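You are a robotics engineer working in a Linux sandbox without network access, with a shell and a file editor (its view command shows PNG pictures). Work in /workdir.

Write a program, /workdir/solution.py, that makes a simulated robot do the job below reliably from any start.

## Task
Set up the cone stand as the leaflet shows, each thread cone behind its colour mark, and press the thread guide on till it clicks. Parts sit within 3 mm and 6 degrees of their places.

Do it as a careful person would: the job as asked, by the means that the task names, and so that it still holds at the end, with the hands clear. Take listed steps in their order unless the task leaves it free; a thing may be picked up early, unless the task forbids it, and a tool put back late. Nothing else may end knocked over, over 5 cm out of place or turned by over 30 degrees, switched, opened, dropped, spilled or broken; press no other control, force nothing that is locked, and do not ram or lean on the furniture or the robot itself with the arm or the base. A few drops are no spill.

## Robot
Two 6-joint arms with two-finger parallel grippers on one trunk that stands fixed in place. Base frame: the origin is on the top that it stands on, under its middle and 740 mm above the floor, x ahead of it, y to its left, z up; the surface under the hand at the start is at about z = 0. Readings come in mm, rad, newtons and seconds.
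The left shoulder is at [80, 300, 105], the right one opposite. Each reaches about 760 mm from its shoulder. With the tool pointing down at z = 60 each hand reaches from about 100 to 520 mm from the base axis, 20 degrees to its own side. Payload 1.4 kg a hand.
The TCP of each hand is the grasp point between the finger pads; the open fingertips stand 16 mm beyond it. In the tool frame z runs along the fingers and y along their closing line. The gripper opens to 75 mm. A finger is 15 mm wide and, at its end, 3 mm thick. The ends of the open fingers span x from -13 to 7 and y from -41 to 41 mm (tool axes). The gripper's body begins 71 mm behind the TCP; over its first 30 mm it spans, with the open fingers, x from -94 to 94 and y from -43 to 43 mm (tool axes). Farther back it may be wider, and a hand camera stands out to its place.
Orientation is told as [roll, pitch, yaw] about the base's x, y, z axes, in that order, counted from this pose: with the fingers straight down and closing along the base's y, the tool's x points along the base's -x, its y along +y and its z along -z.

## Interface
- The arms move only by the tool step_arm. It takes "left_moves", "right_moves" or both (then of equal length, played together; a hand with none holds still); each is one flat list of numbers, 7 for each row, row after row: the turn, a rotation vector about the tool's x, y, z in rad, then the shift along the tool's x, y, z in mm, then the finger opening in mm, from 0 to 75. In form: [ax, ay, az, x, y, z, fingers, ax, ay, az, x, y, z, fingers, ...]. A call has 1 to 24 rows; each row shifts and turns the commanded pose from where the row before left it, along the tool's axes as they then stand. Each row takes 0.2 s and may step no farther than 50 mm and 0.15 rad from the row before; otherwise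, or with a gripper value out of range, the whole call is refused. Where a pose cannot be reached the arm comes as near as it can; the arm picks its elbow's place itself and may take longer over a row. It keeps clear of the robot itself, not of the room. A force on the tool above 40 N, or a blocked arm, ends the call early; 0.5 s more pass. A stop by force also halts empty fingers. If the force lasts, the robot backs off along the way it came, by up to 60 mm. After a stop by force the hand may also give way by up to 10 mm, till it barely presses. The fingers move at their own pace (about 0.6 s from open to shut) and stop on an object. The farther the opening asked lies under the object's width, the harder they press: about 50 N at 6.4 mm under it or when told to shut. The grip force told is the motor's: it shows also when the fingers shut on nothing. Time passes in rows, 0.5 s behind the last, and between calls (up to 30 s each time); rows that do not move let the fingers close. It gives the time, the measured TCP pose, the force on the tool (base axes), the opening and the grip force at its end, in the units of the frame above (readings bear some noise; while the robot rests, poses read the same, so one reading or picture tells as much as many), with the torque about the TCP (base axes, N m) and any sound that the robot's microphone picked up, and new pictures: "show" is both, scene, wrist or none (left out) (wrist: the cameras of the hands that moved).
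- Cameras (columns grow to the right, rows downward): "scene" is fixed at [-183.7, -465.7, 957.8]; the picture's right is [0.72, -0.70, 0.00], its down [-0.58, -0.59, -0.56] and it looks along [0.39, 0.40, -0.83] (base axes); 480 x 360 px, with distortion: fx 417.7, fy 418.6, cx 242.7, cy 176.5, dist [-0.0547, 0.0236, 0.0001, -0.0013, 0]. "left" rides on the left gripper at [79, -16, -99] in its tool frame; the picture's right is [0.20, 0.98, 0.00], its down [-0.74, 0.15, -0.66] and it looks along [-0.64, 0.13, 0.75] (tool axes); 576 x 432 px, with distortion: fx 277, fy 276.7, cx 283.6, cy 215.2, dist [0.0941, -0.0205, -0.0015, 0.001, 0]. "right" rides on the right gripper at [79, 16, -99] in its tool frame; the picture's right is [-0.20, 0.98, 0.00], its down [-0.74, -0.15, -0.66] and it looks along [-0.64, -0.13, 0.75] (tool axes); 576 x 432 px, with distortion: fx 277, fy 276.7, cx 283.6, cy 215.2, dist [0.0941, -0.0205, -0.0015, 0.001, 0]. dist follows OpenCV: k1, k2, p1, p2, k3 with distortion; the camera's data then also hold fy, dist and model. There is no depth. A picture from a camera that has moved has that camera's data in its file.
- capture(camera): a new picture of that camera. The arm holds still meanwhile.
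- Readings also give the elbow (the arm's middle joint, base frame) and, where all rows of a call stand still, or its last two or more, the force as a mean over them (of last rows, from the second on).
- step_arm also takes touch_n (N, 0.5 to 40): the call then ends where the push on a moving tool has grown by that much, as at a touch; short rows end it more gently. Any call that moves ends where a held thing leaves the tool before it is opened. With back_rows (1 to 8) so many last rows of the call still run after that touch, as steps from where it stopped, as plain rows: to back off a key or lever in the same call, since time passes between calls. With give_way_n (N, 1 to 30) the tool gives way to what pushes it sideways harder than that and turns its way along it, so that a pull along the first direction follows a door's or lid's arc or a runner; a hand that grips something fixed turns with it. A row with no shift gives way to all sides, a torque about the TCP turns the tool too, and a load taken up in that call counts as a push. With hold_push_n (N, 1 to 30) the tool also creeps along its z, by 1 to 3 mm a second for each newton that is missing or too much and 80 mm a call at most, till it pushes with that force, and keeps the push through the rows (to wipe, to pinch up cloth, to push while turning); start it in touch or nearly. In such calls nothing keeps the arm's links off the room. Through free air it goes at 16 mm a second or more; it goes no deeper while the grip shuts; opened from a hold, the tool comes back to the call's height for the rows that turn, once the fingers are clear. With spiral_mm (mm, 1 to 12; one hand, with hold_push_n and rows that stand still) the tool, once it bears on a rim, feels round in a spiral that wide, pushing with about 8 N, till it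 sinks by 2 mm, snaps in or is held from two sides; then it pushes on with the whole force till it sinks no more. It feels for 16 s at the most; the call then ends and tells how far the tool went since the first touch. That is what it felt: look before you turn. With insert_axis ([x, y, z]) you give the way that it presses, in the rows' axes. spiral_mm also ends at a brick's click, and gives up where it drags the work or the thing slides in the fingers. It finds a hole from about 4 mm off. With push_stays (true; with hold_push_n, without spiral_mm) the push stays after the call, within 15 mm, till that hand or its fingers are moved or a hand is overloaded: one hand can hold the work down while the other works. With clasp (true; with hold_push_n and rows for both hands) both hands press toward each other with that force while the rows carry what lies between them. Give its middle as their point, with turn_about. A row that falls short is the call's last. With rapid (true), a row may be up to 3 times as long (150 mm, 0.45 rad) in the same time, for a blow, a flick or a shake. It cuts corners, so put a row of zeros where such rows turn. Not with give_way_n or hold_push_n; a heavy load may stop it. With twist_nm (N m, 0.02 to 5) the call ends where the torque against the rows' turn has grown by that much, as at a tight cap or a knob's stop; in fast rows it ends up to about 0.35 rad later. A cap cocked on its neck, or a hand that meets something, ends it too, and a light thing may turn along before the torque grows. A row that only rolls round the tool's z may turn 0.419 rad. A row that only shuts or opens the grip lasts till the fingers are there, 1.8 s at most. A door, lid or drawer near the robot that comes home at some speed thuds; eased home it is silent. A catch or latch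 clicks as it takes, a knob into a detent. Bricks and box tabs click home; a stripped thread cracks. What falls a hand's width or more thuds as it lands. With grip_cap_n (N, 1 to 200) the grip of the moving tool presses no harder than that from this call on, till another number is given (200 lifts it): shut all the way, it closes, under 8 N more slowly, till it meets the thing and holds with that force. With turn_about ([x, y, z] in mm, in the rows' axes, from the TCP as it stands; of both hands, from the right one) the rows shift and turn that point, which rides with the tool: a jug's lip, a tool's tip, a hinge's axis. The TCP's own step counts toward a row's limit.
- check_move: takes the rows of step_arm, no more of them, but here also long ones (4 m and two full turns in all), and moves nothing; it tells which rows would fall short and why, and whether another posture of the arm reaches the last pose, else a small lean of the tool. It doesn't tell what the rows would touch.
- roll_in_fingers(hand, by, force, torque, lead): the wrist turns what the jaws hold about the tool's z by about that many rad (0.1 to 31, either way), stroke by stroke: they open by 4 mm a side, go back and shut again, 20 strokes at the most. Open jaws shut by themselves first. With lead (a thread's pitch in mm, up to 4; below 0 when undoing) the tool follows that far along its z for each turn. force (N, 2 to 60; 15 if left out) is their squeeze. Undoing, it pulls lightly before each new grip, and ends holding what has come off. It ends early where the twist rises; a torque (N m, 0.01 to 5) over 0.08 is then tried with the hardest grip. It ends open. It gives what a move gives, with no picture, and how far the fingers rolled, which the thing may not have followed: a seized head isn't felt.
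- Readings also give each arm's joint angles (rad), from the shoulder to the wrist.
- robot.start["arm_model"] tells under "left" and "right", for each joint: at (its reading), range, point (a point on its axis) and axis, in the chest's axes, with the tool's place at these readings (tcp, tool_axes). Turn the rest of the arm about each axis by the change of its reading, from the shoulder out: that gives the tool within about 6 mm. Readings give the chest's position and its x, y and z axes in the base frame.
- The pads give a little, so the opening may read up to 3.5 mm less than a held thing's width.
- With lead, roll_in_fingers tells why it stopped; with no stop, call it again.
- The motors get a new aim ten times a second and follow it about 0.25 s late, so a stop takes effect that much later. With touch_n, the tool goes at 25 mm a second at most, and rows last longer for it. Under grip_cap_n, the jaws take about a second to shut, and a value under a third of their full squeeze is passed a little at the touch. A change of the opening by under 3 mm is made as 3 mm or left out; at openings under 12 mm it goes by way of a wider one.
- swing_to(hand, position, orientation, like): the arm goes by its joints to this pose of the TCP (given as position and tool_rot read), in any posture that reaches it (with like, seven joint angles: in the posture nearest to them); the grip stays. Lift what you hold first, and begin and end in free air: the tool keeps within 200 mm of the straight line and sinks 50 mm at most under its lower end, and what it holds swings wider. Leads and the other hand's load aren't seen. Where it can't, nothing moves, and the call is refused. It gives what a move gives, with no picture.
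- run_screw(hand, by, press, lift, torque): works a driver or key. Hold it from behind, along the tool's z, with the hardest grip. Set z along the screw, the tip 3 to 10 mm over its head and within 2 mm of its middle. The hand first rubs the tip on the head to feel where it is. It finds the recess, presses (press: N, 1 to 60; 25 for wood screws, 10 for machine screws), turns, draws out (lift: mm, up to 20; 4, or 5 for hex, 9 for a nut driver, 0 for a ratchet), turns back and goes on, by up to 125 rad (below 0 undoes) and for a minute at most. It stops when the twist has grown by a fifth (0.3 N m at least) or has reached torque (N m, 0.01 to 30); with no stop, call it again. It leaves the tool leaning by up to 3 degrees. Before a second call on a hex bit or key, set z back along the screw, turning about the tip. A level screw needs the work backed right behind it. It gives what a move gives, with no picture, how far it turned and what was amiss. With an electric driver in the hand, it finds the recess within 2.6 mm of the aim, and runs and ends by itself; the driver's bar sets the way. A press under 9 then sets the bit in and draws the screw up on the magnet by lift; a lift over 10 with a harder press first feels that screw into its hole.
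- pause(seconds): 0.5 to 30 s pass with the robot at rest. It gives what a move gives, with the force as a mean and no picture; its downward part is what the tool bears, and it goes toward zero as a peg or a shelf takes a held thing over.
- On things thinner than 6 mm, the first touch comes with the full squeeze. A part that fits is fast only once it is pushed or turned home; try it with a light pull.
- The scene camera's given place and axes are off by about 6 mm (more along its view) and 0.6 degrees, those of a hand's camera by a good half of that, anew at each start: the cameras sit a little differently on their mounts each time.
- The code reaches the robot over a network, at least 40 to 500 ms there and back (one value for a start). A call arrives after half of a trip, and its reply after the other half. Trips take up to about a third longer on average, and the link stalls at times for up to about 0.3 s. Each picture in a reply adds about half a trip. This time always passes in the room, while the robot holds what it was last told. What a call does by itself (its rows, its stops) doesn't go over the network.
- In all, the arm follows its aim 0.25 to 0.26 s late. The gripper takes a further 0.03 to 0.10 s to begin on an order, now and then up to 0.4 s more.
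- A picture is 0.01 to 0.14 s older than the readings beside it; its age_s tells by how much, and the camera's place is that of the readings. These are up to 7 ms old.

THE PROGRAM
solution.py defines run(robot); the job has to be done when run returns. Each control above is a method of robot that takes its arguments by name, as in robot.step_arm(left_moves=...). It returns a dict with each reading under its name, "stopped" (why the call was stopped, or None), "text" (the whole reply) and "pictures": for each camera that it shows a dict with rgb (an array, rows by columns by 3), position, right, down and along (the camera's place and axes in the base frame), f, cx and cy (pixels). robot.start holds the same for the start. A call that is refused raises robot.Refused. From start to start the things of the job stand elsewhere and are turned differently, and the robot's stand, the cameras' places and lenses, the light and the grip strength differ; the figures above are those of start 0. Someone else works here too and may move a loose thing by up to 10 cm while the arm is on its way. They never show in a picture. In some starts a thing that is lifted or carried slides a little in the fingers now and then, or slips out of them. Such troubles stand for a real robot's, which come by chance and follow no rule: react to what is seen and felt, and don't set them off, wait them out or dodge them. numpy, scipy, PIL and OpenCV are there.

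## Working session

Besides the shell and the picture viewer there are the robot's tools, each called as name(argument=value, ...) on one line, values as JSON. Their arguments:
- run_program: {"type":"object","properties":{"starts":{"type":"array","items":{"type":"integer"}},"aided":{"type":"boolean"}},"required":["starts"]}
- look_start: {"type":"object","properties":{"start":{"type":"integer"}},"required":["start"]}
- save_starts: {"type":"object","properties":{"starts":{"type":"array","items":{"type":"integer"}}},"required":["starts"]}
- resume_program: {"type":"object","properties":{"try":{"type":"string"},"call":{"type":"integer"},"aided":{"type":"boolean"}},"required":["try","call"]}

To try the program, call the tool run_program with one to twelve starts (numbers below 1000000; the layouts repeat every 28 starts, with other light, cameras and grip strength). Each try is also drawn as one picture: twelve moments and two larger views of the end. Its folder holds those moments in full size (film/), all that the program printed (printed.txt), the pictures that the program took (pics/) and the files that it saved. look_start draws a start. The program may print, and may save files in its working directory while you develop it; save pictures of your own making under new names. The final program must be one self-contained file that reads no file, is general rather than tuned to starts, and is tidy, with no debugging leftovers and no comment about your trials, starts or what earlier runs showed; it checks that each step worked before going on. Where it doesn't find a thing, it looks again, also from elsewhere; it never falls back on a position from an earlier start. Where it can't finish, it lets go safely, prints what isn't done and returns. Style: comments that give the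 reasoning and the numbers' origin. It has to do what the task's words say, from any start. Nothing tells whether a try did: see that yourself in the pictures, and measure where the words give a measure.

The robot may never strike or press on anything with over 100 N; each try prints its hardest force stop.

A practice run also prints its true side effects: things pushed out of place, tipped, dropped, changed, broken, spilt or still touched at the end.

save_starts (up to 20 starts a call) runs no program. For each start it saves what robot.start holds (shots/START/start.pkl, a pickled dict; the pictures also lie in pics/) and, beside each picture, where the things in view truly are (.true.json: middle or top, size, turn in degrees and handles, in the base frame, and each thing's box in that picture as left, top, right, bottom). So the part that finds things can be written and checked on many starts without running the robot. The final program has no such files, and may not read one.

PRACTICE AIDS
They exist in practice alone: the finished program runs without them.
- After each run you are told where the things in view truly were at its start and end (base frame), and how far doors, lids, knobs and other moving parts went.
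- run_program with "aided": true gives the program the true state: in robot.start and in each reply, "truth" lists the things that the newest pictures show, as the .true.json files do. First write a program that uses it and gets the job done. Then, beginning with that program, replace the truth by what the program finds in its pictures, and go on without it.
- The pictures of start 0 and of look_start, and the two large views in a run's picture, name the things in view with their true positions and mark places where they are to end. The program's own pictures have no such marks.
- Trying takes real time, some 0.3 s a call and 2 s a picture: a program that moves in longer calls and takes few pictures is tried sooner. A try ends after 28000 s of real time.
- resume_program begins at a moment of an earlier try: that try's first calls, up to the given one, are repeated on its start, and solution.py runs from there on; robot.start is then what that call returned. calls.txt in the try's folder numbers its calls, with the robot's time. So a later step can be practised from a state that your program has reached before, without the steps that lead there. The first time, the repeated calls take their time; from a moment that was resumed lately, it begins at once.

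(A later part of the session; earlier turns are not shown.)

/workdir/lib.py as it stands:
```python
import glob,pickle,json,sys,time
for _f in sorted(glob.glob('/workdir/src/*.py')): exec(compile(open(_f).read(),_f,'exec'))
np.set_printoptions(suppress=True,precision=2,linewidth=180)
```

```bash
cd /workdir; cat lg.sh; cat devhooks.py | head -150; W=200 ./lg.sh 028_start154 105 260
```

```text
#!/bin/bash
# lg.sh RUN FROM TO : log lines between two call numbers
awk -v a=$2 -v b=${3:-99999} '{if(match($0,/#[0-9]+/)) n=substr($0,RSTART+1,RLENGTH-1)+0} n>=a&&n<=b' runs/$1*/dev.log | grep -v '^    \|^  File' | sed 's/  */ /g;s/\[ /[/g;s/; the commanded pose.*//' | cut -c1-${W:-170}
def _cal(r,t,self,view,landmark,seen):
    if _CFG.get('cal') or self.cuts: L('cal #%d %s'%(_R[0].n,view.arm.side[0]),brief(seen),'-> cost %.0f'%self.cost,self.cuts or '',where(landmark.place).round(1),'%.1fs'%t)
    self.n=getattr(self,'n',0)+1;_CFG['calinfo']='%d sightings cost %.0f'%(self.n,self.cost)
after(Calibration,'add',_cal)
after(Eyes,'sight',lambda r,t,self,view,kind,*a:None if r or kind.round else L('no sight #%d'%_R[0].n,kind.name,'%.1fs'%t))
after(Scene,'way',lambda r,t,self,arm,goal:L('  way',arm.side,'none' if r is None else len(r),'%.1fs'%t) if r is None or t>4 else None)
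after(Eyes,'survey',lambda r,t,self:L('survey #%d'%_R[0].n,_CFG['calinfo'],'mounts',*['%.2f'%a.mount_support for a in self.scene.arms],*[a.errors[:6]/DEG for a in self.scene.arms]))
def _stock(r,t,self,views,*a):
    L('stock #%d %d views %.0fs missing'%(_R[0].n,len(views),t),[k.name for k in r])
    L('   ','; '.join('%s %s l%.0f'%(t.kind.name.replace('thread ','').replace('cone h','h').replace('felt ',''),apply(t.place,t.kind.middle).round().astype(int),lean_of(t.place)/DEG)+(' s%.2f'%t.support if t.support else '') for t in self.scene.things if t.seat is None))
after(Eyes,'take_stock',_stock)
after(Eyes,'confirm',lambda r,t,self,views,thing:None if r else L('  GONE',thing.kind.name,where(thing.place).round(),brief(_LAST[0][1][0])))
_measure=Eyes.measure;_LAST=[None]
def measure(self,views,thing,with_stand=False):
    self.scene.update();before=[t.place for t in [self.scene.stand]*with_stand+[thing]];tag='';_LAST[0]=None;_LAST[1:]=[]
    try: r=_measure(self,views,thing,with_stand);_LAST[0]=r.made;return r
    except Trouble: tag=' FAIL';raise
    finally:
        vs,out,others=_LAST[0];out=[out[0]]*with_stand+[out[-1]];tag+=' SLIPFIT'*(len(_LAST)>2)
        L('  see #%d v%d'%(_R[0].n,len(views)),' | '.join('%s d%s %.1fdeg s%.2f n%d'%(t.kind.name.split()[-1],(where(t.place)-where(b)).round(1),norm(step_between(b,t.place)[:3])/DEG,t.support,t.count) for t,b in zip(out,before)),
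          'rel %s %s'%((lambda d:(where(d).round(1),(d[:2,2]/DEG).round(1)))(inverse(out[0].place)@out[1].place)) if len(out)==2 else 'at %s'%where(out[0].place).round(1),tag)
        if _CFG.get('draw'): show(out[-1])
Eyes.measure=measure
_fit2=fit
def fit(views,things,others=(),*a,**k):
    out=_fit2(views,things,others,*a,**k);_LAST[0]=out[0].made;_LAST[1:]=_LAST[1:3]+[1];return out
after(Job,'set_down',lambda r,t,self,arm,tool:L('  set down #%d'%_R[0].n,where(tool).round()))
def _tilt(tool): return np.degrees(np.arccos(-tool[2,2]))
after(Job,'choose',lambda r,t,self,things:None if not things else L('  NO ROUTE',[x.kind.name for x in things][:3]) if r is None else L('== #%d %.0fs'%(_R[0].n,max(a.reply['clock'] for a in self.arms)),r[0].kind.name,where(r[0].place).round(),'->',where(r[1].offset),r[2].arm.side,'cost %.1f'%r[2].cost,'tilt %.0f'%_tilt(r[2].take),'' if r[2].last else 'RELAY %s'%where(r[2].give).round(),'%.1fs'%t))
after(Arm,'approach',lambda r,t,self,goal,*a:L('  appr #%d short %.1f'%(_R[0].n,r),'miss',(where(self.tool)-where(goal)).round(1),(step_between(goal,self.tool)[:3]/DEG).round(1),'F',self.reply[self.side+'_force']))
after(Arm,'sink',lambda r,t,self,depth,*a,**k:L('  sink #%d %.1f of %.1f'%(_R[0].n,r,depth),'F',self.reply[self.side+'_force']))
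after(Arm,'fingers',lambda r,t,self,o,**k:L('  grip #%d'%_R[0].n,self.width,self.reply[self.side+'_gripper_force']) if k else None)
after(Job,'post_watcher',lambda r,t,self,*a:L('  watcher',r,'%.1fs'%t))
after(Job,'enter',lambda r,t,self,*a:None if r else L('  NOT ENTERED'))
after(Eyes,'fills',lambda r,t,self,views,thing:None if r else L('  NOT FILLED',thing.kind.name))
after(Arm,'press',lambda r,t,self,*a:L('  press #%d'%_R[0].n,self.heard))
def print(*a,**k):
    import builtins
    if 'file' in k: return builtins.print(*a,**k)
    if _LOG[0]: L('!! #%d'%_R[0].n,*a)
    if not isinstance(_R[0],Replayer) and a[0]!='Setback:': builtins.print(*a)
def _kinds(job): return {k.name:k for k in [PAD,HOLDER,MAST,GUIDE,TRAY,CONE_TRAY,REST,LEAFLET,*CONES.values(),base(job.colours)]}
def snapshot(job):
    sc=job.scene
    d=dict(start={k:v for k,v in _CFG['start'].items() if k!='pictures'},colours=job.colours,walls=sc.walls,setbacks=sc.setbacks,floor=sc.floor,things=[(t.kind.name,t.place,t.seat) for t in sc.things],
      arms=[dict({k:getattr(a,k) for k in('errors','mount','given_mount','mount_support','opening','reading','width','reply')},load=sc.things.index(a.load) if a.load else None,grip=a.grip and a.grip.__dict__) for a in job.arms])
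    for a in d['arms']: a['reply']={k:v for k,v in a['reply'].items() if k!='pictures'}
    _os.makedirs('snap',exist_ok=True);_pk.dump(d,open('snap/%d.pkl'%_R[0].n,'wb'))
def restore(robot,path):
    d=_pk.load(open(path,'rb'));_CFG['start']=d['start'];real=robot.start;mm=Eyes.measure_mount;Eyes.measure_mount=lambda *a:None
    robot.start=dict(d['start'],pictures={s:dict(position=(0,0,0),right=X,down=Y,along=UP) for s in('left','right')});job=Job(robot);robot.start=real;Eyes.measure_mount=mm
    sc=job.scene;job.colours=d['colours'];sc.walls=d['walls'];sc.floor=d['floor'];sc.setbacks=d.get('setbacks',[]);K=_kinds(job)
    for n,p,s in d['things']: t=Thing(K[n],p);t.seat=s;sc.things.append(t)
    sc.stand=[t for t in sc.things if t.kind.name=='base'][0]
    for a,x in zip(job.arms,d['arms']):
        a.__dict__.update(x);a.load=None if x['load'] is None else sc.things[x['load']]
        if x['grip']: a.grip=Grip.__new__(Grip);a.grip.__dict__.update(x['grip'])
    return job
_advance=Job.advance
class Enough(BaseException): pass
def advance(self):
    if not isinstance(_R[0],Replayer): snapshot(self)
    _CFG['count']=_CFG.get('count',0)+1
    if _CFG['count']>_CFG.get('limit',999): raise Enough
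    _advance(self)
Job.advance=advance
_regain=Job.regain
def regain(self):
    if _CFG.pop('fresh',0): return
    _CFG['troubles']=_CFG.get('troubles',0)+1
    if _CFG['troubles']>_CFG.get('most',6): raise Enough
    _regain(self)
Job.regain=regain
_press=Job.press_guide
def press_guide(self):
    if not isinstance(_R[0],Replayer): snapshot(self)
    _press(self)
Job.press_guide=press_guide
def devrun(robot):
    global Job
    _CFG['start']=robot.start;J=Job
    try:
        if _CFG.get('resume'):
            import glob as _g
            run_,n=_CFG['resume'];job=restore(robot,_g.glob('/workdir/runs/%s*/snap/%d.pkl'%(run_,n))[0]);robot.n=n
            _CFG['fresh']=1;exec(_CFG.get('code',''),dict(globals(),job=job,robot=robot));Job=lambda r:job
        _run(robot)
    except Enough: L('limit reached')
    finally: Job=J
def dump_measure(self,views,things):
    sc=self.scene;sc.update();_os.makedirs(_CFG.get('mdir','meas'),exist_ok=True)
    d=dict(n=_R[0].n,colours=_CFG['job'].colours,views=[dict({k:v for k,v in v.__dict__.items() if k not in('arm','rgb','free')},side=v.arm.side,free=cv2.imencode('.png',v.free)[1]) for v in views],
      things=[(t.kind.name,t.place,t.seat) for t in sc.things],asked=[sc.things.index(t) for t in things],setbacks=[],
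      arms=[dict({k:getattr(a,k) for k in('errors','mount','given_mount','mount_support','opening','reading','width')},reply={},load=sc.things.index(a.load) if a.load else None,grip=a.grip and a.grip.__dict__) for a in sc.arms],walls=sc.walls,floor=sc.floor,start={k:v for k,v in _CFG['start'].items() if k!='pictures'})
    _pk.dump(d,open('%s/%03d.pkl'%(_CFG.get('mdir','meas'),_R[0].n),'wb'))
_m2=Eyes.measure
def measure2(self,views,thing,with_stand=False):
    if not _CFG.get('nodump'): dump_measure(self,views,[self.scene.stand]*with_stand+[thing])
    return _m2(self,views,thing,with_stand)
Eyes.measure=measure2
after(Eyes,'picture',lambda r,t,*a:setattr(r,'n',_R[0].n))
after(Job,'__init__',lambda r,t,self,robot:_CFG.update(job=self))
# ---- recovery drills (practice only): a shortened job in which parts are let go on the way
def drill(job):
    cfg=_CFG['drill'];rs=np.random.default_rng(int(abs(_CFG['start']['left_position'][2])*1000+abs(_CFG['start']['right_position'][0])*10))
    k=0
    while True:
        try: _os.makedirs('/tmp/drill_%s/%d'%(cfg['id'],k));break
        except FileExistsError: k+=1
    plan=cfg['plans'][k%len(cfg['plans'])];L('DRILL',k,plan);keep=[SPINDLES[i] for i in plan.get('spindles',[int(rs.integers(4))])]+[0];todo=list(plan.get('drop',[]));skip=set()
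    def open_seats():
        on_pad,on_mast=PLATE_TOP+8,PLATE_TOP+MAST_LENGTH-GUIDE.depth
        steps=[[(PAD,u,PLATE_TOP) for u in SPINDLES],[(HOLDER,u,on_pad) for u in SPINDLES],[(CONES[c],u,on_pad) for c,u in zip(job.colours,SPINDLES)],[(MAST,0,PLATE_TOP)],[(GUIDE,0,on_mast)]]
        job.scene.update()
        for step in steps:
            e=[Seat(kind,job.scene.stand,pose((u,0,z))) for kind,u,z in step if u in keep and kind not in skip and not any(t.seat is not None and abs(t.seat[0,3]-u)<1 for t in job.scene.of(kind))]
            if e: return e
        return []
    job.open_seats=open_seats;go=job.go;choose=job.choose;tries={}
    def go2(arm,tool):
        name=arm.load and arm.load.kind.name.split()[-1]
        if name in todo:
            todo.remove(name);job.eyes.park(job.scene.other(arm));path=job.scene.way(arm,arm.angles_for(tool))
            if path is not None:
                arm.follow(path[:max(2,int(len(path)*rs.uniform(.3,.9)))]);job.scene.update();L('DROP',name,'at',apply(arm.load.place,arm.load.kind.middle).round())
                o=arm.opening;arm.fingers(arm.width+(22 if name=='pad' else 16));arm.fingers(arm.opening);arm.fingers(o);raise Trouble('drill')
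        go(arm,tool)
    def choose2(things):
        kinds={s.kind for s in open_seats()};whole=any(t.kind is GUIDE for t in things) and len(things)==len([t for t in job.scene.things if isinstance(t.kind,Part) and t.seat is None])
        if HOLDER in kinds and 'holder' in plan.get('drop',[]) and 'holder' not in todo and HOLDER not in tries:
            odd=[t for t in job.scene.of(HOLDER) if t.seat is None and (lean_of(t.place)>45*DEG or t is job.eyes.__dict__.get('odd'))]
            if odd: job.eyes.odd=odd[0];things=[t for t in things if t is odd[0]]
        r=choose(things)
        if whole and r is None:
            kind=open_seats()[0].kind;tries[kind]=tries.get(kind,0)+1
            if tries[kind]>1 and kind not in (MAST,GUIDE): L('GIVEN UP',kind.name);skip.add(kind);return choose(things)
            if tries[kind]>1: L('GIVEN UP',kind.name);raise Enough
        return r
    job.go=go2;job.choose=choose2;exec(plan.get('code',''),dict(globals(),job=job))
after(Job,'__init__',lambda r,t,self,robot:drill(self) if _CFG.get('drill') else None)
def _truth(r,t,self,views,*a):
    if _CFG.get('drill'): L('    truth:','; '.join('%s %s l%s'%(x['name'].replace('thread ','').replace('cone h','h').replace('felt ',''),np.round(x.get('centre',[0])).astype(int),x.get('tilt')) for x in _ALL.values() if 'shirt' not in x['name'] and 'board' not in x['name']));_ALL.clear()
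_ALL={}
after(Eyes,'take_stock',_truth)
after(Eyes,'picture',lambda r,t,*a:_ALL.update({(x['name'],*(np.round(np.array(x.get('centre',[0]))/8) if 'pad' in x['name'] or 'holder' in x['name'] else ())):x for x in _TRUTH}))
after(Job,'get_clear',lambda *a:_ALL.clear())
 appr #105 short 0.0 miss [-0.1 0.2 -0. ] [0. 0.2 -0. ] F [-0.5, 1.3, -0.9]
 grip #106 31.9 27.4
 grip #107 31.9 26.8
 see #109 v1 holder d[-0.1 0.5 0.5] 0.6deg s0.72 n33 at [335.9 177.2 36.7] 
DROP holder at [322. 58. 139.]
!! #113 Setback: drill
stock #134 6 views 7s missing []
== #134 372s cone holder [415. 42. 18.] -> [-132. 0. 20.] left cost 20.8 tilt 30 RELAY [110. -150. 25.] 1.8s
 see #140 v1 holder d[1. 0.1 0.9] 5.0deg s0.62 n32 at [416.1 41.6 19.1] 
 see #142 v1 holder d[2.4 1.6 -0.1] 2.2deg s0.89 n49 at [418.5 43.2 19. ] 
 appr #150 short 2.2 miss [0.2 -0.2 2.8] [-0.1 0.2 0.1] F [-5.0, 3.6, 5.8]
 grip #151 31.6 28.1
 grip #152 31.6 28.3
 see #154 v1 holder d[1.5 -0.6 -2.7] 1.9deg s0.70 n32 at [420.2 44.7 39.7] 
 way left none 0.0s
!! #154 Setback: no clear way for the left hand
 see #158 v1 holder d[0.7 -2. -1.7] 0.5deg s0.86 n32 at [420.4 43.2 55.8] 
 appr #163 short 0.0 miss [-0.5 0.8 -0.4] [0.2 -0.4 0. ] F [-0.9, 0.1, -0.2]
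 sink #165 10.3 of 17.6 F [-0.5, -0.7, 1.1]
 set down #168 [110. 150. 28.]
 see #169 v1 holder d[0.4 7.8 -1.5] 0.2deg s0.79 n45 at [129.9 160.8 17.1] 
== #169 450s cone holder [130. 161. 17.] -> [-132. 0. 20.] left cost 7.7 tilt 40 RELAY [168. -113. 37.] 0.4s
 #172 l 7r [53.5 158.2 74.6] F [-0.1, 0.8, 0.8] w 47.4 0.0 left hand out of reach, approached as far as the arm can: row 6 (row 6: the arm would meet the robot's body; short by 5.0 mm and 0.035 rad)
 see #173 v1 holder d[1.6 1.3 1.7] 2.3deg s0.73 n38 at [131.5 162.1 18.8] 
 #174 l 3r [54.2 158.7 74. ] F [-1.8, -1.0, 0.7] w 47.4 0.1 left hand out of reach, approached as far as the arm can: row 1 (row 1: the arm would meet the robot's body; short by 5.0 mm and 0.017 rad)
 see #175 v1 holder d[0.8 0.7 0.7] 0.6deg s0.84 n43 at [132.3 162.7 19.5] 
 #176 l 2r [54.2 158.9 73.9] F [0.5, 0.2, 0.8] w 47.4 0.1 left hand out of reach, approached as far as the arm can: row 1 (row 1: the arm would meet the robot's body; short by 7.0 mm and 0.035 rad)
 see #177 v1 holder d[-0.8 -0.3 0.5] 0.4deg s0.76 n40 at [131.5 162.4 20. ] 
 #178 l 2r [54.3 158.9 73.9] F [-1.2, -0.2, 0.2] w 47.4 0.0 left hand out of reach, approached as far as the arm can: row 1 (row 1: the arm would meet the robot's body; short by 6.0 mm and 0.035 rad)
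 appr #179 short 64.5 miss [-43.2 -6.9 47.9] [-2.8 -2.9 0.1] F [0.0, -0.5, -0.4]
!! #179 Setback: the fingers met something before the cone holder
stock #201 6 views 1s missing []
== #201 530s cone holder [132. 161. 17.] -> [-132. 0. 20.] left cost 12.5 tilt 36 0.4s
 see #209 v1 holder d[0.3 1.1 1.4] 1.8deg s0.63 n33 at [132. 162.4 18.6] 
 #210 l 2r [79.1 161.8 72.4] F [-0.5, 0.1, 0.3] w 47.4 0.1 left hand out of reach, approached as far as the arm can: row 1 (row 1: the arm would meet the robot's body; short by 3.0 mm and 0.052 rad)
 see #211 v1 holder d[-0.4 0.1 0.6] 0.2deg s0.72 n39 at [131.6 162.5 19.2] 
 #212 l 13r [79.1 161.8 72.4] F [0.4, -0.3, 0.0] w 47.4 0.0 {'touch_n': 10.0} left hand out of reach, approached as far as the arm can: row 12 (row 12: the arm would meet the robot's body; short by 3.
 appr #212 short 55.0 miss [-27. -4.4 48.1] [-0.1 0.1 -5.4] F [0.4, -0.3, 0.0]
!! #212 Setback: the fingers met something before the cone holder
stock #234 6 views 1s missing []
== #234 632s cone holder [130. 161. 17.] -> [-132. 0. 20.] left cost 7.9 tilt 35 RELAY [168. -113. 37.] 0.6s
 #241 l 21r [74.4 174.1 83.5] F [0.6, 0.3, 0.6] w 47.4 0.1 left hand out of reach, approached as far as the arm can: row 18 (row 18: the arm would meet the robot's body; short by 4.0 mm and 0.052 rad)
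 see #242 v1 holder d[0.5 0.3 0.6] 2.5deg s0.89 n45 at [130.2 161.7 17.6] 
 #243 l 5r [74.4 174. 83.5] F [-0.4, -0.7, -1.1] w 47.4 0.1 left hand out of reach, approached as far as the arm can: row 1 (row 1: the arm would meet the robot's body; short by 3.0 mm and 0.052 rad)
 see #244 v1 holder d[0.2 0.2 0.6] 1.1deg s0.86 n43 at [130.4 162. 18.1] 
 #245 l 5r [74.4 174. 83.5] F [1.0, 0.2, -0.5] w 47.4 0.0 left hand out of reach, approached as far as the arm can: row 1 (row 1: the arm would meet the robot's body; short by 4.0 mm and 0.052 rad)
 see #246 v1 holder d[0. -0.1 -0. ] 0.2deg s0.88 n44 at [130.4 161.8 18.1] 
 #247 l 5r [74.4 174. 83.5] F [0.5, -0.1, 0.0] w 47.4 0.0 left hand out of reach, approached as far as the arm can: row 1 (row 1: the arm would meet the robot's body; short by 4.0 mm and 0.052 rad)
 appr #248 short 60.2 miss [-22.1 6. 58.2] [2.7 -5.5 -12.1] F [0.8, -0.8, -0.6]
!! #248 Setback: the fingers met something before the cone holder
 GONE mast [415. 106. 9.] mast [414.2 104.3 6.6] y-86.1 l0.2 s0.47 n38
```

```bash
cd /workdir; grep -l "meet the robot" runs/*/dev.log | wc -l;  for f in $(grep -l "meet the robot" runs/*/dev.log); do echo $f $(grep -c "meet the robot" $f) $(grep -m1 "meet the robot" $f | sed 's/  */ /g' | cut -c1-60); done; grep -ho "(row [0-9]*: [^;]*;" runs/*/dev.log | sed 's/(row [0-9]*: //' | sort | uniq -c
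```

```text
17
runs/023_start0/dev.log 4 #50 l 14r [180.3 291.3 124.3] F [0.2, 0.3, -1.0] w 75.2 0.1
runs/024_start0/dev.log 1 #514 r 14r [ 176.5 -201.5 107.1] F [0.1, 0.9, -0.3] w 44.8
runs/025_start129/dev.log 1 #538 r 23r [ 172.3 -274.3 114.7] F [0.5, 0.6, 0.8] w 58.4 0
runs/025_start130/dev.log 1 #107 r 7r [ 178.2 -244.3 38.7] F [1.6, -0.6, -1.6] w 69.0 0
runs/025_start131/dev.log 1 #115 r 7r [ 276. -299.7 61.6] F [0.1, 0.4, -0.5] w 69.2 0.0
runs/026_start140/dev.log 4 #273 l 24r [136. 215. 124.3] F [-0.1, -2.6, 3.9] w 44.5 0.0
runs/026_start142/dev.log 5 #857 r 3r [ 286.9 -193.9 223.2] F [-1.6, 1.7, 23.1] w 0.0 4
runs/026_start143/dev.log 1 #249 r 7r [140.4 -48.2 84.4] F [-0.1, 1.7, -0.5] w 61.4 0.1
runs/026_start146/dev.log 4 #66 l 9r [183.1 250.5 57.1] F [-0.7, -0.3, -0.3] w 69.1 0.0
runs/026_start147/dev.log 3 #531 r 24r [ 160.1 -343.4 114.2] F [0.6, 0.0, 0.2] w 26.0 0
runs/026_start150/dev.log 1 #232 r 8r [ 92.8 -132.9 103.1] F [-0.8, 3.8, 5.7] w 47.9 23
runs/027_start181/dev.log 1 #518 r 19r [ 163.9 -329.6 124.5] F [0.2, 0.6, -0.3] w 58.5
runs/028_start146/dev.log 44 #193 r 11r [ 87.3 -170. 77.9] F [0.5, 0.7, 0.7] w 48.1 0.2
runs/028_start149/dev.log 2 #501 l 9r [118.5 73.8 71.3] F [0.5, 0.2, -0.2] w 57.5 0.1 {
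runs/028_start151/dev.log 14 #95 r 7r [ 239.9 -230.1 40.1] F [0.7, 0.9, -0.3] w 69.4 0.0
runs/028_start153/dev.log 2 #220 l 7r [103.7 38.5 39.4] F [0.3, -0.5, 0.6] w 47.2 0.0 l
runs/028_start154/dev.log 46 #172 l 7r [ 53.5 158.2 74.6] F [-0.1, 0.8, 0.8] w 47.4 0.0
     36 joint 4 at its end (1 is at the shoulder);
     14 joint 4, 6 at its end (1 is at the shoulder);
     12 joint 6 at its end (1 is at the shoulder);
      5 the arm can't take that pose from this posture;
      1 the arm would meet the other arm;
    135 the arm would meet the robot's body;
```

```bash
cd /workdir; W=220 ./lg.sh 028_start154 248 470 | grep -v "^ #.*robot's body"
```

```text
 appr #248 short 60.2 miss [-22.1 6. 58.2] [2.7 -5.5 -12.1] F [0.8, -0.8, -0.6]
!! #248 Setback: the fingers met something before the cone holder
 GONE mast [415. 106. 9.] mast [414.2 104.3 6.6] y-86.1 l0.2 s0.47 n38
stock #269 6 views 40s missing ['mast']
 GONE pad tray [333. 177. -1.] pad tray [334.9 176.9 -1.4] y-85.9 l0.1 s0.33 n96
 GONE felt pad [264. 98. 12.] felt pad [264.3 96.4 10.9] y-86.1 l0.5 s0.36 n51
 GONE cone holder [364. 114. 6.] cone holder [363.5 117. 9.1] y-0.0 l1.0 s0.35 n42
stock #298 15 views 41s missing ['cone holder', 'mast']
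 GONE pad tray [333. 177. -1.] pad tray [334.9 177. -1.3] y-85.9 l0.1 s0.30 n96
 GONE felt pad [266. 93. 11.] felt pad [265.2 94.8 10. ] y0.0 l0.4 s0.39 n54
stock #339 30 views 47s missing ['felt pad', 'cone holder']
 GONE pad tray [333. 177. -1.] pad tray [334.9 176.9 -1.4] y-85.9 l0.2 s0.27 n91
stock #381 45 views 18s missing ['felt pad', 'cone holder']
== #381 1138s cone holder [132. 161. 19.] -> [-132. 0. 20.] left cost 12.4 tilt 41 RELAY [168. -113. 37.] 0.5s
 see #389 v1 holder d[-0.3 0.9 0.9] 3.1deg s0.78 n40 at [131.5 162.1 19.9] 
 see #391 v1 holder d[-0.3 0.1 0.4] 0.6deg s0.72 n37 at [131.2 162.2 20.3] 
 see #393 v1 holder d[0.1 -0. -0.1] 0.1deg s0.76 n40 at [131.3 162.2 20.2] 
 appr #395 short 61.0 miss [-38.9 -7.5 46.9] [-0.3 -1.1 -0.3] F [0.1, 0.0, 0.6]
!! #395 Setback: the fingers met something before the cone holder
 way left none 0.6s
 GONE pad tray [333. 177. -1.] pad tray [332.2 172.6 -1.3] y-91.8 l0.1 s0.08 n18
 GONE felt pad [263. 164. 9.] felt pad [258. 167.2 10.1] y-86.2 l4.8 s0.12 n4
stock #415 6 views 3s missing []
== #415 1244s cone holder [130. 161. 19.] -> [-132. 0. 20.] left cost 17.6 tilt 40 0.5s
 see #423 v1 holder d[1.1 1.3 2.2] 4.7deg s0.70 n40 at [131.3 162.2 20.7] 
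 see #425 v1 holder d[-0.3 0.1 0.3] 1.5deg s0.76 n42 at [131. 162.3 20.9] 
 see #427 v1 holder d[-0.3 -0. 0.4] 1.0deg s0.80 n44 at [130.7 162.2 21.3] 
 appr #429 short 50.7 miss [-29.5 -7.8 41.1] [-2.8 2.8 -3.1] F [1.8, -0.1, 0.2]
!! #429 Setback: the fingers met something before the cone holder
stock #451 6 views 1s missing []
== #451 1343s cone holder [132. 161. 17.] -> [-132. 0. 20.] left cost 22.7 tilt 41 RELAY [168. -113. 37.] 0.5s
 see #459 v1 holder d[-0.1 1.2 2.1] 4.6deg s0.81 n45 at [131.9 162.1 18.7] 
 see #461 v1 holder d[-0.2 -0.1 0.4] 0.4deg s0.78 n43 at [131.8 162.1 19.1] 
 see #463 v1 holder d[0. -0. -0.2] 0.4deg s0.80 n44 at [131.8 162. 18.9] 
 appr #465 short 54.9 miss [-38. -10.6 39.9] [-0.1 1.2 -4. ] F [0.2, -1.1, -0.3]
!! #465 Setback: the fingers met something before the cone holder
```

```bash
cd /workdir; cat calls.py; python3 calls.py 028_start154 376 402 | cut -c1-220; ls runs/028_start154 runs/028_start154/film
```

```text
# calls.py RUN FROM TO : the moves between two calls
import pickle,sys,glob,numpy as np
np.set_printoptions(suppress=True,precision=1,linewidth=200)
f=open(glob.glob('/workdir/runs/'+sys.argv[1]+'/calls.pkl')[0],'rb')
try:
    while 1:
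        n,m,k,d=pickle.load(f)
        if int(sys.argv[2])<=n<=int(sys.argv[3]) and m=='step_arm':
            h='left' if 'left_moves' in k else 'right';r=np.reshape(k[h+'_moves'],(-1,7))
            print(n,h[0],'%dr'%len(r),'%.1fmm'%np.linalg.norm(r[:,3:6].sum(0)),np.array(d[h+'_position']),np.degrees(d[h+'_tool_rot']).round(0),'F',d[h+'_force'],'w',d[h+'_opening'],d[h+'_gripper_force'],(d['stopped'] or '')[:60],d.get('heard',''))
except EOFError: pass
377 r 24r 163.5mm [163.6  -8.5 147.3] [ 21.   7. -15.] F [-0.9, 0.6, 0.3] w 75.0 0.1  
378 r 2r 8.9mm [169.2  -3.3 145. ] [ 21.   9. -16.] F [-1.5, -0.2, -0.6] w 75.0 0.0  
380 r 14r 32.1mm [189.5 -16.6 132. ] [ 28. -21.  45.] F [0.7, -0.9, -0.3] w 75.0 0.1  
382 l 3r 0.0mm [184.2 441.1 224. ] [ -1. -31.  51.] F [-0.3, -0.3, -0.3] w 47.4 0.1  
383 r 24r 334.1mm [ 314.4 -297.3  192.2] [ 14. -29. -10.] F [1.9, -0.4, 1.1] w 75.0 0.0  
384 r 18r 199.8mm [ 198.4 -448.4  228.3] [  2. -34. -49.] F [1.8, 0.7, -0.1] w 75.0 0.1  
385 l 24r 296.2mm [301.9 266.4 383.9] [  6. -82. -20.] F [-0.1, -1.4, 1.7] w 47.4 0.1  
386 l 24r 283.6mm [142.4 119.8 203.8] [  31.  -16. -134.] F [1.6, -0.7, 2.0] w 47.4 0.1  
387 l 24r 131.5mm [ 56.  140.1 107.4] [  4.  24. 178.] F [0.1, -0.7, 0.0] w 47.4 0.0  
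388 l 10r 50.4mm [ 58.2 158.5  73.2] [  -2.   35. -179.] F [0.0, -0.9, 0.2] w 47.4 0.0  
390 l 2r 10.7mm [ 58.2 158.5  73.2] [  -2.   35. -179.] F [0.0, -1.2, 0.9] w 47.4 0.0  
392 l 2r 10.4mm [ 58.2 158.5  73.2] [  -2.   35. -179.] F [-0.2, -0.8, -0.8] w 47.4 0.0  
394 l 2r 10.4mm [ 58.2 158.5  73.2] [  -2.   35. -179.] F [0.2, -0.2, 0.1] w 47.4 0.1  
395 l 11r 33.4mm [ 58.3 158.5  73.2] [  -2.   35. -179.] F [0.1, 0.0, 0.6] w 47.4 0.0  
396 l 3r 0.0mm [ 58.3 158.5  73.2] [  -2.   35. -179.] F [0.0, -0.8, 0.2] w 47.4 0.0  
397 r 3r 0.0mm [ 198.  -448.6  228.2] [  2. -34. -49.] F [-0.1, 0.3, 0.4] w 75.0 0.0  
398 l 24r 317.4mm [197.2  57.7 357.6] [  60.  -18. -145.] F [-1.4, 0.8, -3.0] w 47.4 0.0  
399 l 17r 278.6mm [316.2 -65.4 170.8] [  25.   -7. -135.] F [1.5, -2.3, 0.6] w 47.4 0.1  
401 l 24r 236.3mm [135.2 109.2 183.5] [-18.  -4. -10.] F [0.3, -1.1, 1.1] w 47.4 0.0  
402 l 13r 55.3mm [ 86.7 142.3 166.9] [-9. 17. 46.] F [0.7, -0.8, 0.2] w 47.4 0.0  
runs/028_start154:
calls.pkl
calls.txt
cfg.json
dev.log
film
film.png
meas
ov
pics
printed.txt
snap
solution.py

runs/028_start154/film:
00_0s.png
01_70s.png
02_145s.png
03_222s.png
04_362s.png
05_561s.png
06_932s.png
07_1222s.png
08_1509s.png
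09_1769s.png
10_2182s.png
11_2667s.png
```

```bash
cd /workdir; grep -n "truth" runs/028_start154/dev.log | cut -c1-900
```

```text
5:    truth: cone stand base [ 304 -148   42] l0; flat mast [416 111 106] l0; pad [252 250  19] l0; holder [334 180  29] l0; yellow cone [ 383 -474   61] l0; pad [259 174  19] l0; holder [364 119  29] l0; green cone [ 265 -541   61] l0; pad [265  98  19] l0; holder [404 263  29] l0; red cone [ 358 -567   61] l0; pad [328 256  19] l0; holder [456 187  27] l25; blue cone [ 291 -449   61] l0; guide [ 430 -102   22] l0; guide rest [ 430 -102   14] l0
31:    truth: cone stand base [ 304 -148   42] l0; flat mast [416 111 106] l0; pad [290 -16  16] l0; holder [414  26  16] l95; yellow cone [ 383 -474   61] l0; pad [258 174  19] l0; holder [364 119  29] l0; green cone [ 265 -541   61] l0; pad [265  98  19] l0; holder [403 263  29] l0; red cone [ 358 -567   61] l0; pad [328 256  19] l0; holder [456 187  27] l25; blue cone [ 291 -449   61] l0; guide [ 430 -102   22] l0; guide rest [ 430 -102   14] l0
58:    truth: cone stand base [ 304 -148   42] l0; flat mast [416 111 106] l0; pad [290 -16  16] l0; holder [112 161  16] l95; yellow cone [ 383 -474   61] l0; pad [258 174  19] l0; holder [364 119  29] l0; green cone [ 265 -541   61] l0; pad [265  98  19] l0; holder [403 263  29] l0; red cone [ 358 -567   61] l0; pad [328 256  19] l0; holder [456 187  27] l25; blue cone [ 291 -449   61] l0; guide [ 431 -103   22] l0; guide rest [ 431 -103   14] l0
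68:    truth: cone stand base [ 304 -148   42] l0; flat mast [416 111 106] l0; pad [290 -16  16] l0; holder [112 161  16] l95; yellow cone [ 383 -474   61] l0; pad [258 174  19] l0; holder [364 119  29] l0; green cone [ 265 -541   61] l0; pad [265  98  19] l0; holder [403 263  29] l0; red cone [ 358 -567   61] l0; pad [328 256  19] l0; holder [456 187  27] l25; blue cone [ 291 -449   61] l0; guide [ 431 -103   22] l0; guide rest [ 431 -103   14] l0
82:    truth: cone stand base [ 304 -148   42] l0; flat mast [416 111 106] l0; pad [290 -16  16] l0; holder [112 161  16] l95; yellow cone [ 383 -474   61] l0; pad [258 174  19] l0; holder [364 119  29] l0; green cone [ 265 -541   61] l0; pad [265  98  19] l0; holder [403 263  29] l0; red cone [ 358 -567   61] l0; pad [328 256  19] l0; holder [456 187  27] l25; blue cone [ 291 -449   61] l0; guide [ 431 -103   22] l0; guide rest [ 431 -103   14] l0
88:    truth: cone stand base [ 304 -148   42] l0; flat mast [408  79 106] l3; pad [290 -16  16] l0; holder [112 161  16] l95; yellow cone [ 383 -474   61] l0; pad [258 174  19] l0; holder [364 119  29] l0; green cone [ 265 -541   61] l0; pad [265  98  19] l0; holder [403 263  29] l0; red cone [ 358 -567   61] l0; pad [328 256  19] l0; holder [456 187  27] l25; blue cone [ 291 -449   61] l0; guide [ 431 -103   22] l0; pad [263 160  19] l0; holder [361  93  29] l0; pad [260  84  19] l0; holder [417 231  29] l0; pad [342 233  19] l0; holder [466 166  25] l18
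93:    truth: cone stand base [ 304 -148   42] l0; flat mast [422  17 106] l3; pad [290 -16  16] l0; holder [112 161  16] l95; yellow cone [ 383 -474   61] l0; pad [325 152  19] l0; holder [385  50  29] l0; green cone [ 265 -541   61] l0; pad [290  85  19] l0; holder [495 150  29] l0; red cone [ 358 -567   61] l0; pad [427 185  19] l0; holder [528  98  25] l15; blue cone [ 291 -449   61] l0; guide [ 431 -103   22] l0; guide rest [ 431 -103   14] l0; cone stand leaflet [ 592 -144  133] l0
97:    truth: cone stand base [ 304 -148   42] l0; flat mast [422  17 106] l3; pad [290 -16  16] l0; holder [112 161  16] l95; yellow cone [ 383 -474   61] l0; pad [325 152  19] l0; holder [385  50  29] l0; green cone [ 265 -541   61] l0; pad [290  85  19] l0; holder [495 150  29] l0; red cone [ 358 -567   61] l0; pad [427 185  19] l0; holder [528  98  25] l15; blue cone [ 291 -449   61] l0; guide [ 431 -103   22] l0
114:    truth: cone stand base [ 304 -148   42] l0; flat mast [422  17 106] l3; pad [290 -16  16] l0; holder [112 161  16] l95; yellow cone [ 383 -474   61] l0; pad [325 152  19] l0; holder [385  50  29] l0; green cone [ 265 -541   61] l0; pad [290  85  19] l0; holder [495 150  29] l0; red cone [ 358 -567   61] l0; pad [427 185  19] l0; holder [528  98  25] l15; blue cone [ 291 -449   61] l0; guide [ 431 -103   22] l0; guide rest [ 431 -103   14] l0
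129:    truth: cone stand base [ 304 -148   42] l0; flat mast [422  17 106] l3; pad [290 -16  16] l0; holder [112 161  16] l95; yellow cone [ 383 -474   61] l0; pad [325 152  19] l0; holder [385  50  29] l0; green cone [ 265 -541   61] l0; pad [290  85  19] l0; holder [495 150  29] l0; red cone [ 358 -567   61] l0; pad [427 185  19] l0; holder [528  98  25] l15; blue cone [ 291 -449   61] l0; guide [ 431 -103   22] l0; guide rest [ 431 -103   14] l0
142:    truth: cone stand base [ 304 -148   42] l0; flat mast [422  17 106] l3; pad [290 -16  16] l0; holder [112 161  16] l95; yellow cone [ 383 -474   61] l0; pad [325 152  19] l0; holder [385  50  29] l0; green cone [ 265 -541   61] l0; holder [495 150  29] l0; red cone [ 358 -567   61] l0; pad [427 185  19] l0; holder [528  98  25] l15; blue cone [ 291 -449   61] l0; guide [ 431 -103   22] l0; guide rest [ 431 -103   14] l0; pad [290  85  19] l0
148:    truth: cone stand base [ 304 -148   42] l0; flat mast [422  17 106] l3; pad [290 -16  16] l0; holder [112 161  16] l95; yellow cone [ 383 -474   61] l0; pad [325 152  19] l0; holder [385  50  29] l0; green cone [ 265 -541   61] l0; pad [290  85  19] l0; holder [495 150  29] l0; red cone [ 358 -567   61] l0; pad [427 185  19] l0; holder [528  98  25] l15; blue cone [ 291 -449   61] l0; guide [ 431 -103   22] l0; guide rest [ 431 -103   14] l0
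161:    truth: cone stand base [ 304 -148   42] l0; flat mast [422  17 106] l3; pad [290 -16  16] l0; holder [112 161  16] l95; yellow cone [ 383 -474   61] l0; pad [325 152  19] l0; holder [385  50  29] l0; green cone [ 265 -541   61] l0; pad [290  85  19] l0; holder [495 150  29] l0; red cone [ 358 -567   61] l0; pad [427 185  19] l0; holder [528  98  25] l15; blue cone [ 291 -449   61] l0; guide [ 431 -103   22] l0; guide rest [ 431 -103   14] l0
174:    truth: cone stand base [ 304 -148   42] l0; flat mast [422  17 106] l3; pad [290 -16  16] l0; holder [112 161  16] l95; yellow cone [ 383 -474   61] l0; pad [325 152  19] l0; holder [385  50  29] l0; green cone [ 265 -541   61] l0; holder [495 150  29] l0; red cone [ 358 -567   61] l0; pad [427 185  19] l0; holder [528  98  25] l15; blue cone [ 291 -449   61] l0; guide [ 431 -103   22] l0; guide rest [ 431 -103   14] l0; pad [290  85  19] l0
188:    truth: cone stand base [ 304 -148   42] l0; flat mast [422  17 106] l3; pad [290 -16  16] l0; holder [112 161  16] l95; yellow cone [ 383 -474   61] l0; pad [325 152  19] l0; holder [385  50  29] l0; green cone [ 265 -541   61] l0; pad [290  85  19] l0; holder [495 150  29] l0; red cone [ 358 -567   61] l0; pad [427 185  19] l0; holder [528  98  25] l15; blue cone [ 291 -449   61] l0; guide [ 431 -103   22] l0; guide rest [ 431 -103   14] l0
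193:    truth: cone stand base [ 304 -148   42] l0; flat mast [457   2 111] l19; pad [290 -16  16] l0; holder [112 161  16] l95; yellow cone [ 383 -474   61] l0; pad [325 152  19] l0; holder [385  50  29] l0; green cone [ 265 -541   61] l0; pad [290  85  19] l0; holder [495 150  29] l0; red cone [ 358 -567   61] l0; pad [427 185  19] l0; holder [530  97  25] l15; blue cone [ 291 -449   61] l0; guide [ 433 -104   22] l0; pad [336 146  70] l16; holder [395  44  52] l16; pad [302  79  70] l16; holder [503 146  38] l16; pad [435 180  49] l16
212:    truth: cone stand base [ 304 -148   42] l0; flat mast [465 -59 109] l9; pad [289 -17  16] l0; holder [112 161  16] l95; yellow cone [ 383 -474   61] l0; pad [364  91  40] l6; holder [432 -34  36] l6; green cone [ 265 -541   61] l0; pad [325  26  40] l6; holder [533  81  33] l6; red cone [ 358 -567   61] l0; pad [467 118  31] l6; holder [589  71  25] l15; blue cone [ 291 -449   61] l0; guide [ 433 -133   22] l0; guide rest [ 433 -133   14] l0
220:    truth: cone stand base [ 304 -148   42] l0; flat mast [472 -68 109] l9; pad [289 -16  16] l0; holder [112 161  16] l95; yellow cone [ 383 -474   61] l0; pad [364  91  40] l6; holder [432 -34  36] l6; green cone [ 265 -541   61] l0; pad [325  26  40] l6; holder [533  81  33] l6; red cone [ 358 -567   61] l0; pad [467 118  31] l6; holder [589  71  25] l15; blue cone [ 291 -449   61] l0; guide [ 434 -139   22] l0; pad [362  76  39] l6; holder [438 -45  36] l6; pad [327   8  39] l6; holder [531  74  33] l6; pad [463 109  31] l6; holder [732 125  16] l95; guide rest [ 434 -139   14] l0
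226:    truth: cone stand base [ 304 -148   42] l0; flat mast [472 -68 109] l9; pad [289 -16  16] l0; holder [112 161  16] l95; yellow cone [ 383 -474   61] l0; pad [362  76  39] l6; holder [438 -45  36] l6; green cone [ 265 -541   61] l0; pad [327   8  39] l6; holder [531  74  33] l6; red cone [ 358 -567   61] l0; pad [463 109  31] l6; holder [732 125  16] l95; blue cone [ 291 -449   61] l0; guide [ 434 -139   22] l0; guide rest [ 434 -139   14] l0
230:    truth: cone stand base [ 304 -148   42] l0; flat mast [472 -68 109] l9; pad [289 -16  16] l0; holder [112 161  16] l95; yellow cone [ 383 -474   61] l0; pad [362  76  39] l6; holder [438 -45  36] l6; green cone [ 265 -541   61] l0; pad [327   8  39] l6; holder [531  74  33] l6; red cone [ 358 -567   61] l0; pad [463 109  31] l6; holder [732 125  16] l95; blue cone [ 291 -449   61] l0; guide [ 434 -139   22] l0
245:    truth: cone stand base [ 304 -148   42] l0; flat mast [472 -68 109] l9; pad [289 -16  16] l0; holder [112 161  16] l95; yellow cone [ 383 -474   61] l0; pad [362  76  39] l6; holder [438 -45  36] l6; green cone [ 265 -541   61] l0; pad [327   8  39] l6; holder [531  74  33] l6; red cone [ 358 -567   61] l0; pad [463 109  31] l6; holder [732 125  16] l95; blue cone [ 291 -449   61] l0; guide [ 434 -139   22] l0; guide rest [ 434 -139   14] l0
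249:    truth: cone stand base [ 304 -148   42] l0; flat mast [472 -68 109] l9; pad [289 -16  16] l0; holder [112 161  16] l95; yellow cone [ 383 -474   61] l0; pad [362  76  39] l6; holder [438 -45  36] l6; green cone [ 265 -541   61] l0; pad [327   8  39] l6; holder [531  74  33] l6; red cone [ 358 -567   61] l0; pad [463 109  31] l6; holder [732 125  16] l95; blue cone [ 291 -449   61] l0; guide [ 434 -139   22] l0
```

```bash
cd /workdir; cat vs.py ml.py ovm.py; ls runs/028_start154/snap runs/028_start154/pics | head -150 | tr '\n' ' '; python3 calls.py 028_start154 248 300 | cut -c1-150
```

```text
# views of a run between two calls, with the scene of a snapshot
exec(open('/workdir/ml.py').read())
def views_of(run,snap,n0,n1):
    run=glob.glob('/workdir/runs/%s*'%run)[0];R=_R[0]=Replayer(run);job=restore(R,run+'/snap/%d.pkl'%snap);views=[]
    class Stub:
        def capture(s,camera): return s.r
    job.eyes.robot=st=Stub();job.eyes.measure_mount=lambda *a:None
    for i,(n,m,k,d) in enumerate(R.calls):
        if n>n1: break
        if m=='step_arm':
            for a in job.arms:
                if a.side+'_position' in d: a.note(d)
        if m=='capture' and n>=n0: st.r=R.load(i);R.n=n;views.append(job.eyes.picture(job.arms[k['camera']=='right']))
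    return job,views
# loads saved measure calls
exec(open("/workdir/lib.py").read())
exec(open('/workdir/devtail.py').read())
_LOG[0]=sys.stdout;_CFG.update(nodump=1,dir='/workdir/v/ov')
_RP={}
def load(f):
    run=f.split('/meas')[0]
    if run not in _RP: _RP[run]=Replayer(run)
    R=_R[0]=_RP[run];d=pickle.load(open(f,'rb'));R.n=d['n'];job=restore(R,f);views=[]
    for x in d['views']:
        v=View.__new__(View);v.__dict__.update(x);v.free=cv2.imdecode(x['free'],0);v.arm=job.arms[x['side']=='right']
        v.rgb=cv2.GaussianBlur(cv2.imread(R.file[x['n'],x['side']])[...,::-1].astype(np.float32),(0,0),.6);views.append(v)
    return job,views,[job.scene.things[k] for k in d['asked']]
def cases(pattern,test):
    for f in sorted(glob.glob('/workdir/runs/%s*/meas/*.pkl'%pattern)):
        d=pickle.load(open(f,'rb'))
        if test([d['things'][k][0] for k in d['asked']],d): yield f
def tag(f): return f.split('start')[1].replace('/meas/',':')[:-4]
import cv2,numpy as np,sys,glob
# ovm.py cols scale RUN:N[:view[:x0,y0,x1,y1]] ...
import pickle
def picfile(run,n):
    d=glob.glob('runs/%s'%run)[0];f=open(d+'/calls.pkl','rb');cs=[]
    try:
        while 1: cs.append(pickle.load(f))
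    except EOFError: pass
    fs=sorted(glob.glob(d+'/pics/*.png'),key=lambda f:int(f.split('/')[-1].split('_')[0]));m={}
    for c in ('left','right'):
        for k,f in zip([k for k,_,_,r in cs if c in r['pictures']],[f for f in fs if f.endswith(c+'.png')]): m[k]=f
    return m[max(k for k in m if k<=n)]
ims=[]
for a in sys.argv[3:]:
    p=a.split(':');f=glob.glob('runs/%s/ov/%03d_*'%(p[0],int(p[1])));v=int(p[2]) if len(p)>2 else 0
    if f: im=cv2.imread(f[0])[:,1152*v:1152*(v+1)]
    else: im=cv2.resize(cv2.imread(picfile(p[0],int(p[1])))[::-1,::-1],None,fx=2,fy=2)
    if len(p)>3: x0,y0,x1,y1=[int(float(c)*s) for c,s in zip(p[3].split(','),(1152,864,1152,864))];im=im[y0:y1,x0:x1]
    k=float(sys.argv[2])*1152/im.shape[1];im=cv2.resize(im,None,fx=k,fy=k,interpolation=cv2.INTER_AREA);cv2.putText(im,a[4:22],(4,16),0,.5,(0,255,255),1);ims.append(im)
h=max(i.shape[0] for i in ims);w=max(i.shape[1] for i in ims);c=int(sys.argv[1]);W=np.zeros((h*((len(ims)+c-1)//c),w*c,3),np.uint8)
for j,i in enumerate(ims): W[j//c*h:j//c*h+i.shape[0],j%c*w:j%c*w+i.shape[1]]=i
cv2.imwrite('v/a.png',W)
runs/028_start154/pics: 000_left.json 000_left.png 000_right.json 000_right.png 000_scene.json 000_scene.png 008_left.json 008_left.png 011_right.json 011_right.png 014_right.json 014_right.png 018_right.json 018_right.png 024_right.json 024_right.png 027_right.json 027_right.png 031_right.json 031_right.png 035_right.json 035_right.png 039_right.json 039_right.png 042_right.json 042_right.png 046_right.json 046_right.png 051_right.json 051_right.png 061_left.json 061_left.png 063_left.json 063_left.png 067_left.json 067_left.png 071_left.json 071_left.png 075_left.json 075_left.png 077_left.json 077_left.png 081_left.json 081_left.png 083_left.json 083_left.png 087_left.json 087_left.png 096_left.json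 096_left.png 102_left.json 102_left.png 103_right.json 103_right.png 108_left.json 108_left.png 109_right.json 109_right.png 112_left.json 112_left.png 113_right.json 113_right.png 119_left.json 119_left.png 120_right.json 120_right.png 127_left.json 127_left.png 136_left.json 136_left.png 147_left.json 147_left.png 150_left.json 150_left.png 154_left.json 154_left.png 160_right.json 160_right.png 162_right.json 162_right.png 164_right.json 164_right.png 172_left.json 172_left.png 174_left.json 174_left.png 186_left.json 186_left.png 191_left.json 191_left.png 203_left.json 203_left.png 207_left.json 207_left.png 209_left.json 209_left.png 211_left.json 211_left.png 220_left.json 220_left.png 223_left.json 223_left.png 225_left.json 225_left.png 231_right.json 231_right.png 234_right.json 234_right.png 238_right.json 238_right.png 247_left.json 247_left.png 249_left.json 249_left.png 256_left.json 256_left.png 259_left.json 259_left.png 262_left.json 262_left.png 268_right.json 268_right.png 270_right.json 270_right.png 274_right.json 274_right.png 283_left.json 283_left.png 285_left.json 285_left.png 287_left.json 287_left.png 294_left.json 294_left.png 297_left.json 297_left.png 299_left.json 299_left.png 305_right.json 305_right.png 308_right.json 308_right.png 311_right.json 311_right.png 318_left.json 318_left.png 321_left.json 321_left.png 324_left.json 248 l 21r 36.7mm [ 74.4 174.   83.5] [  19.   23. -158.] F [0.8, -0.8, -0.6] w 47.4 0.1  
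249 l 3r 0.0mm [ 74.4 174.   83.5] [  19.   23. -158.] F [0.4, 0.4, 0.7] w 47.4 0.1  
250 r 3r 0.0mm [ 194.8 -446.   231.2] [  2. -34. -49.] F [0.6, 0.5, 0.3] w 75.0 0.0  
251 l 24r 303.9mm [163.8  70.3 397.3] [  57.  -21. -145.] F [-0.6, 0.9, -1.6] w 47.4 0.1  
252 l 19r 319.0mm [269.6 -79.  170.2] [  26.   -5. -130.] F [-0.7, 1.3, 0.8] w 47.4 0.0  
254 l 24r 224.6mm [197.8 131.2 175.8] [-15.  -3.  -1.] F [1.5, -0.9, 0.9] w 47.4 0.0  
255 l 11r 37.2mm [166.6 155.1 177.2] [-12.  15.  46.] F [-0.8, -0.1, -1.2] w 47.4 0.0  
257 l 24r 84.4mm [ 85.4 131.9 191.6] [-19.   6.  41.] F [1.0, 0.4, 0.9] w 47.4 0.1  
259 l 24r 176.7mm [219.4 244.6 204.9] [-21. -15.  50.] F [0.6, -1.3, -1.6] w 47.4 0.0  
260 l 23r 205.6mm [181.5 442.9 222.2] [ -1. -31.  51.] F [1.4, -0.9, -1.4] w 47.4 0.0  
261 r 24r 219.9mm [ 284.  -249.6  197.2] [ 14. -19. -53.] F [0.4, -1.1, -0.7] w 75.0 0.1  
262 r 18r 162.7mm [ 229.9 -100.1  173.1] [ 16. -15. -52.] F [0.8, -0.3, -0.9] w 75.0 0.1  
264 r 24r 127.1mm [ 210.3 -228.4  177.4] [ 17. -21.  14.] F [-1.1, 0.4, 0.9] w 75.0 0.0  
265 r 5r 13.1mm [ 211.6 -242.1  178. ] [ 16. -27.  23.] F [-0.2, 0.8, 0.4] w 75.0 0.1  
267 r 24r 208.5mm [231.4 -41.4 210.2] [ 23. -23.  48.] F [-0.4, -1.9, -2.1] w 75.0 0.0  
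268 r 17r 192.9mm [114.  106.1 188.2] [ 26. -19.  64.] F [-0.1, -1.1, -1.2] w 75.0 0.0  
270 r 24r 368.6mm [ 345.6 -155.6  228.2] [ 16. -26.  14.] F [-2.0, 0.3, -2.2] w 75.0 0.0  
271 r 24r 319.8mm [ 223.5 -432.3  233.6] [  4. -34. -42.] F [0.7, -0.4, -0.4] w 75.0 0.0  
272 r 5r 32.0mm [ 194.7 -446.6  231.4] [  2. -34. -49.] F [1.4, 0.3, 2.5] w 75.0 0.0  
273 l 24r 262.3mm [190.3 223.6 122. ] [-24.  -4. -10.] F [0.4, 0.4, 1.2] w 47.4 0.1  
274 l 8r 61.3mm [143.4 188.1 107. ] [-31.   2. -25.] F [0.8, 0.2, 1.4] w 47.4 0.1  
276 l 24r 19.9mm [119.3 172.9  97.8] [   3.   -8. -100.] F [1.5, 0.9, -1.5] w 47.4 0.0  
277 l 4r 7.1mm [117.2 167.2 101.5] [   6.   -7. -108.] F [0.5, 1.0, -1.8] w 47.4 0.2  
279 l 24r 148.4mm [259.2 133.4 124.2] [ 14.  -1. -40.] F [-3.3, 2.0, -0.4] w 47.4 0.1  
280 l 9r 57.8mm [314.7 144.5 111.5] [ 17.  -2. -21.] F [-3.8, 2.4, -1.2] w 47.4 0.1  
282 l 23r 102.1mm [349.7 240.5 120.7] [ -6. -22. -69.] F [3.1, -1.3, 1.4] w 47.4 0.1  
284 l 21r 97.4mm [409.2 171.  149.8] [-21.  16.  36.] F [-1.0, 0.8, -0.7] w 47.4 0.0  
286 l 19r 81.7mm [384.7  97.6 131.9] [-6. -6. 74.] F [3.6, 0.5, 1.1] w 47.4 0.4  
288 l 24r 281.6mm [310.1 360.8 208.1] [-12. -17.  61.] F [0.5, -0.1, 0.2] w 47.4 0.0  
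289 l 17r 149.4mm [184.7 441.2 223.3] [ -1. -31.  50.] F [1.9, 0.3, 3.4] w 47.4 0.1  
290 r 24r 257.2mm [ 348.9 -259.2  205.1] [-12. -31.  41.] F [-2.2, -1.5, -1.2] w 75.0 0.0  
291 r 24r 399.4mm [180.1  75.9 150.2] [-23. -23. 138.] F [1.0, -1.2, -0.2] w 75.0 0.0  
292 r 4r 43.8mm [141.1  96.1 144.9] [-24. -22. 147.] F [-0.8, -2.3, -2.0] w 75.0 0.1  
294 r 24r 106.3mm [236.  139.3 144.6] [-23.  -4. 120.] F [-1.1, -2.3, -0.8] w 75.0 0.0  
295 r 5r 12.9mm [247.5 140.5 140.5] [-24.  -1. 117.] F [-1.7, -7.1, -2.8] w 75.0 0.0  
297 r 19r 130.2mm [372.6  92.6 115.4] [-18.  12. 157.] F [-2.9, -5.1, -2.0] w 75.0 0.1  
299 r 24r 402.2mm [ 426.1 -283.3  204.3] [-24. -12.  67.] F [2.3, 0.0, 2.4] w 75.0 0.1  
300 r 24r 280.3mm [ 213.  -449.5  231.2] [ -2. -34. -38.] F [2.2, -0.3, 2.7] w 75.0 0.1  
```

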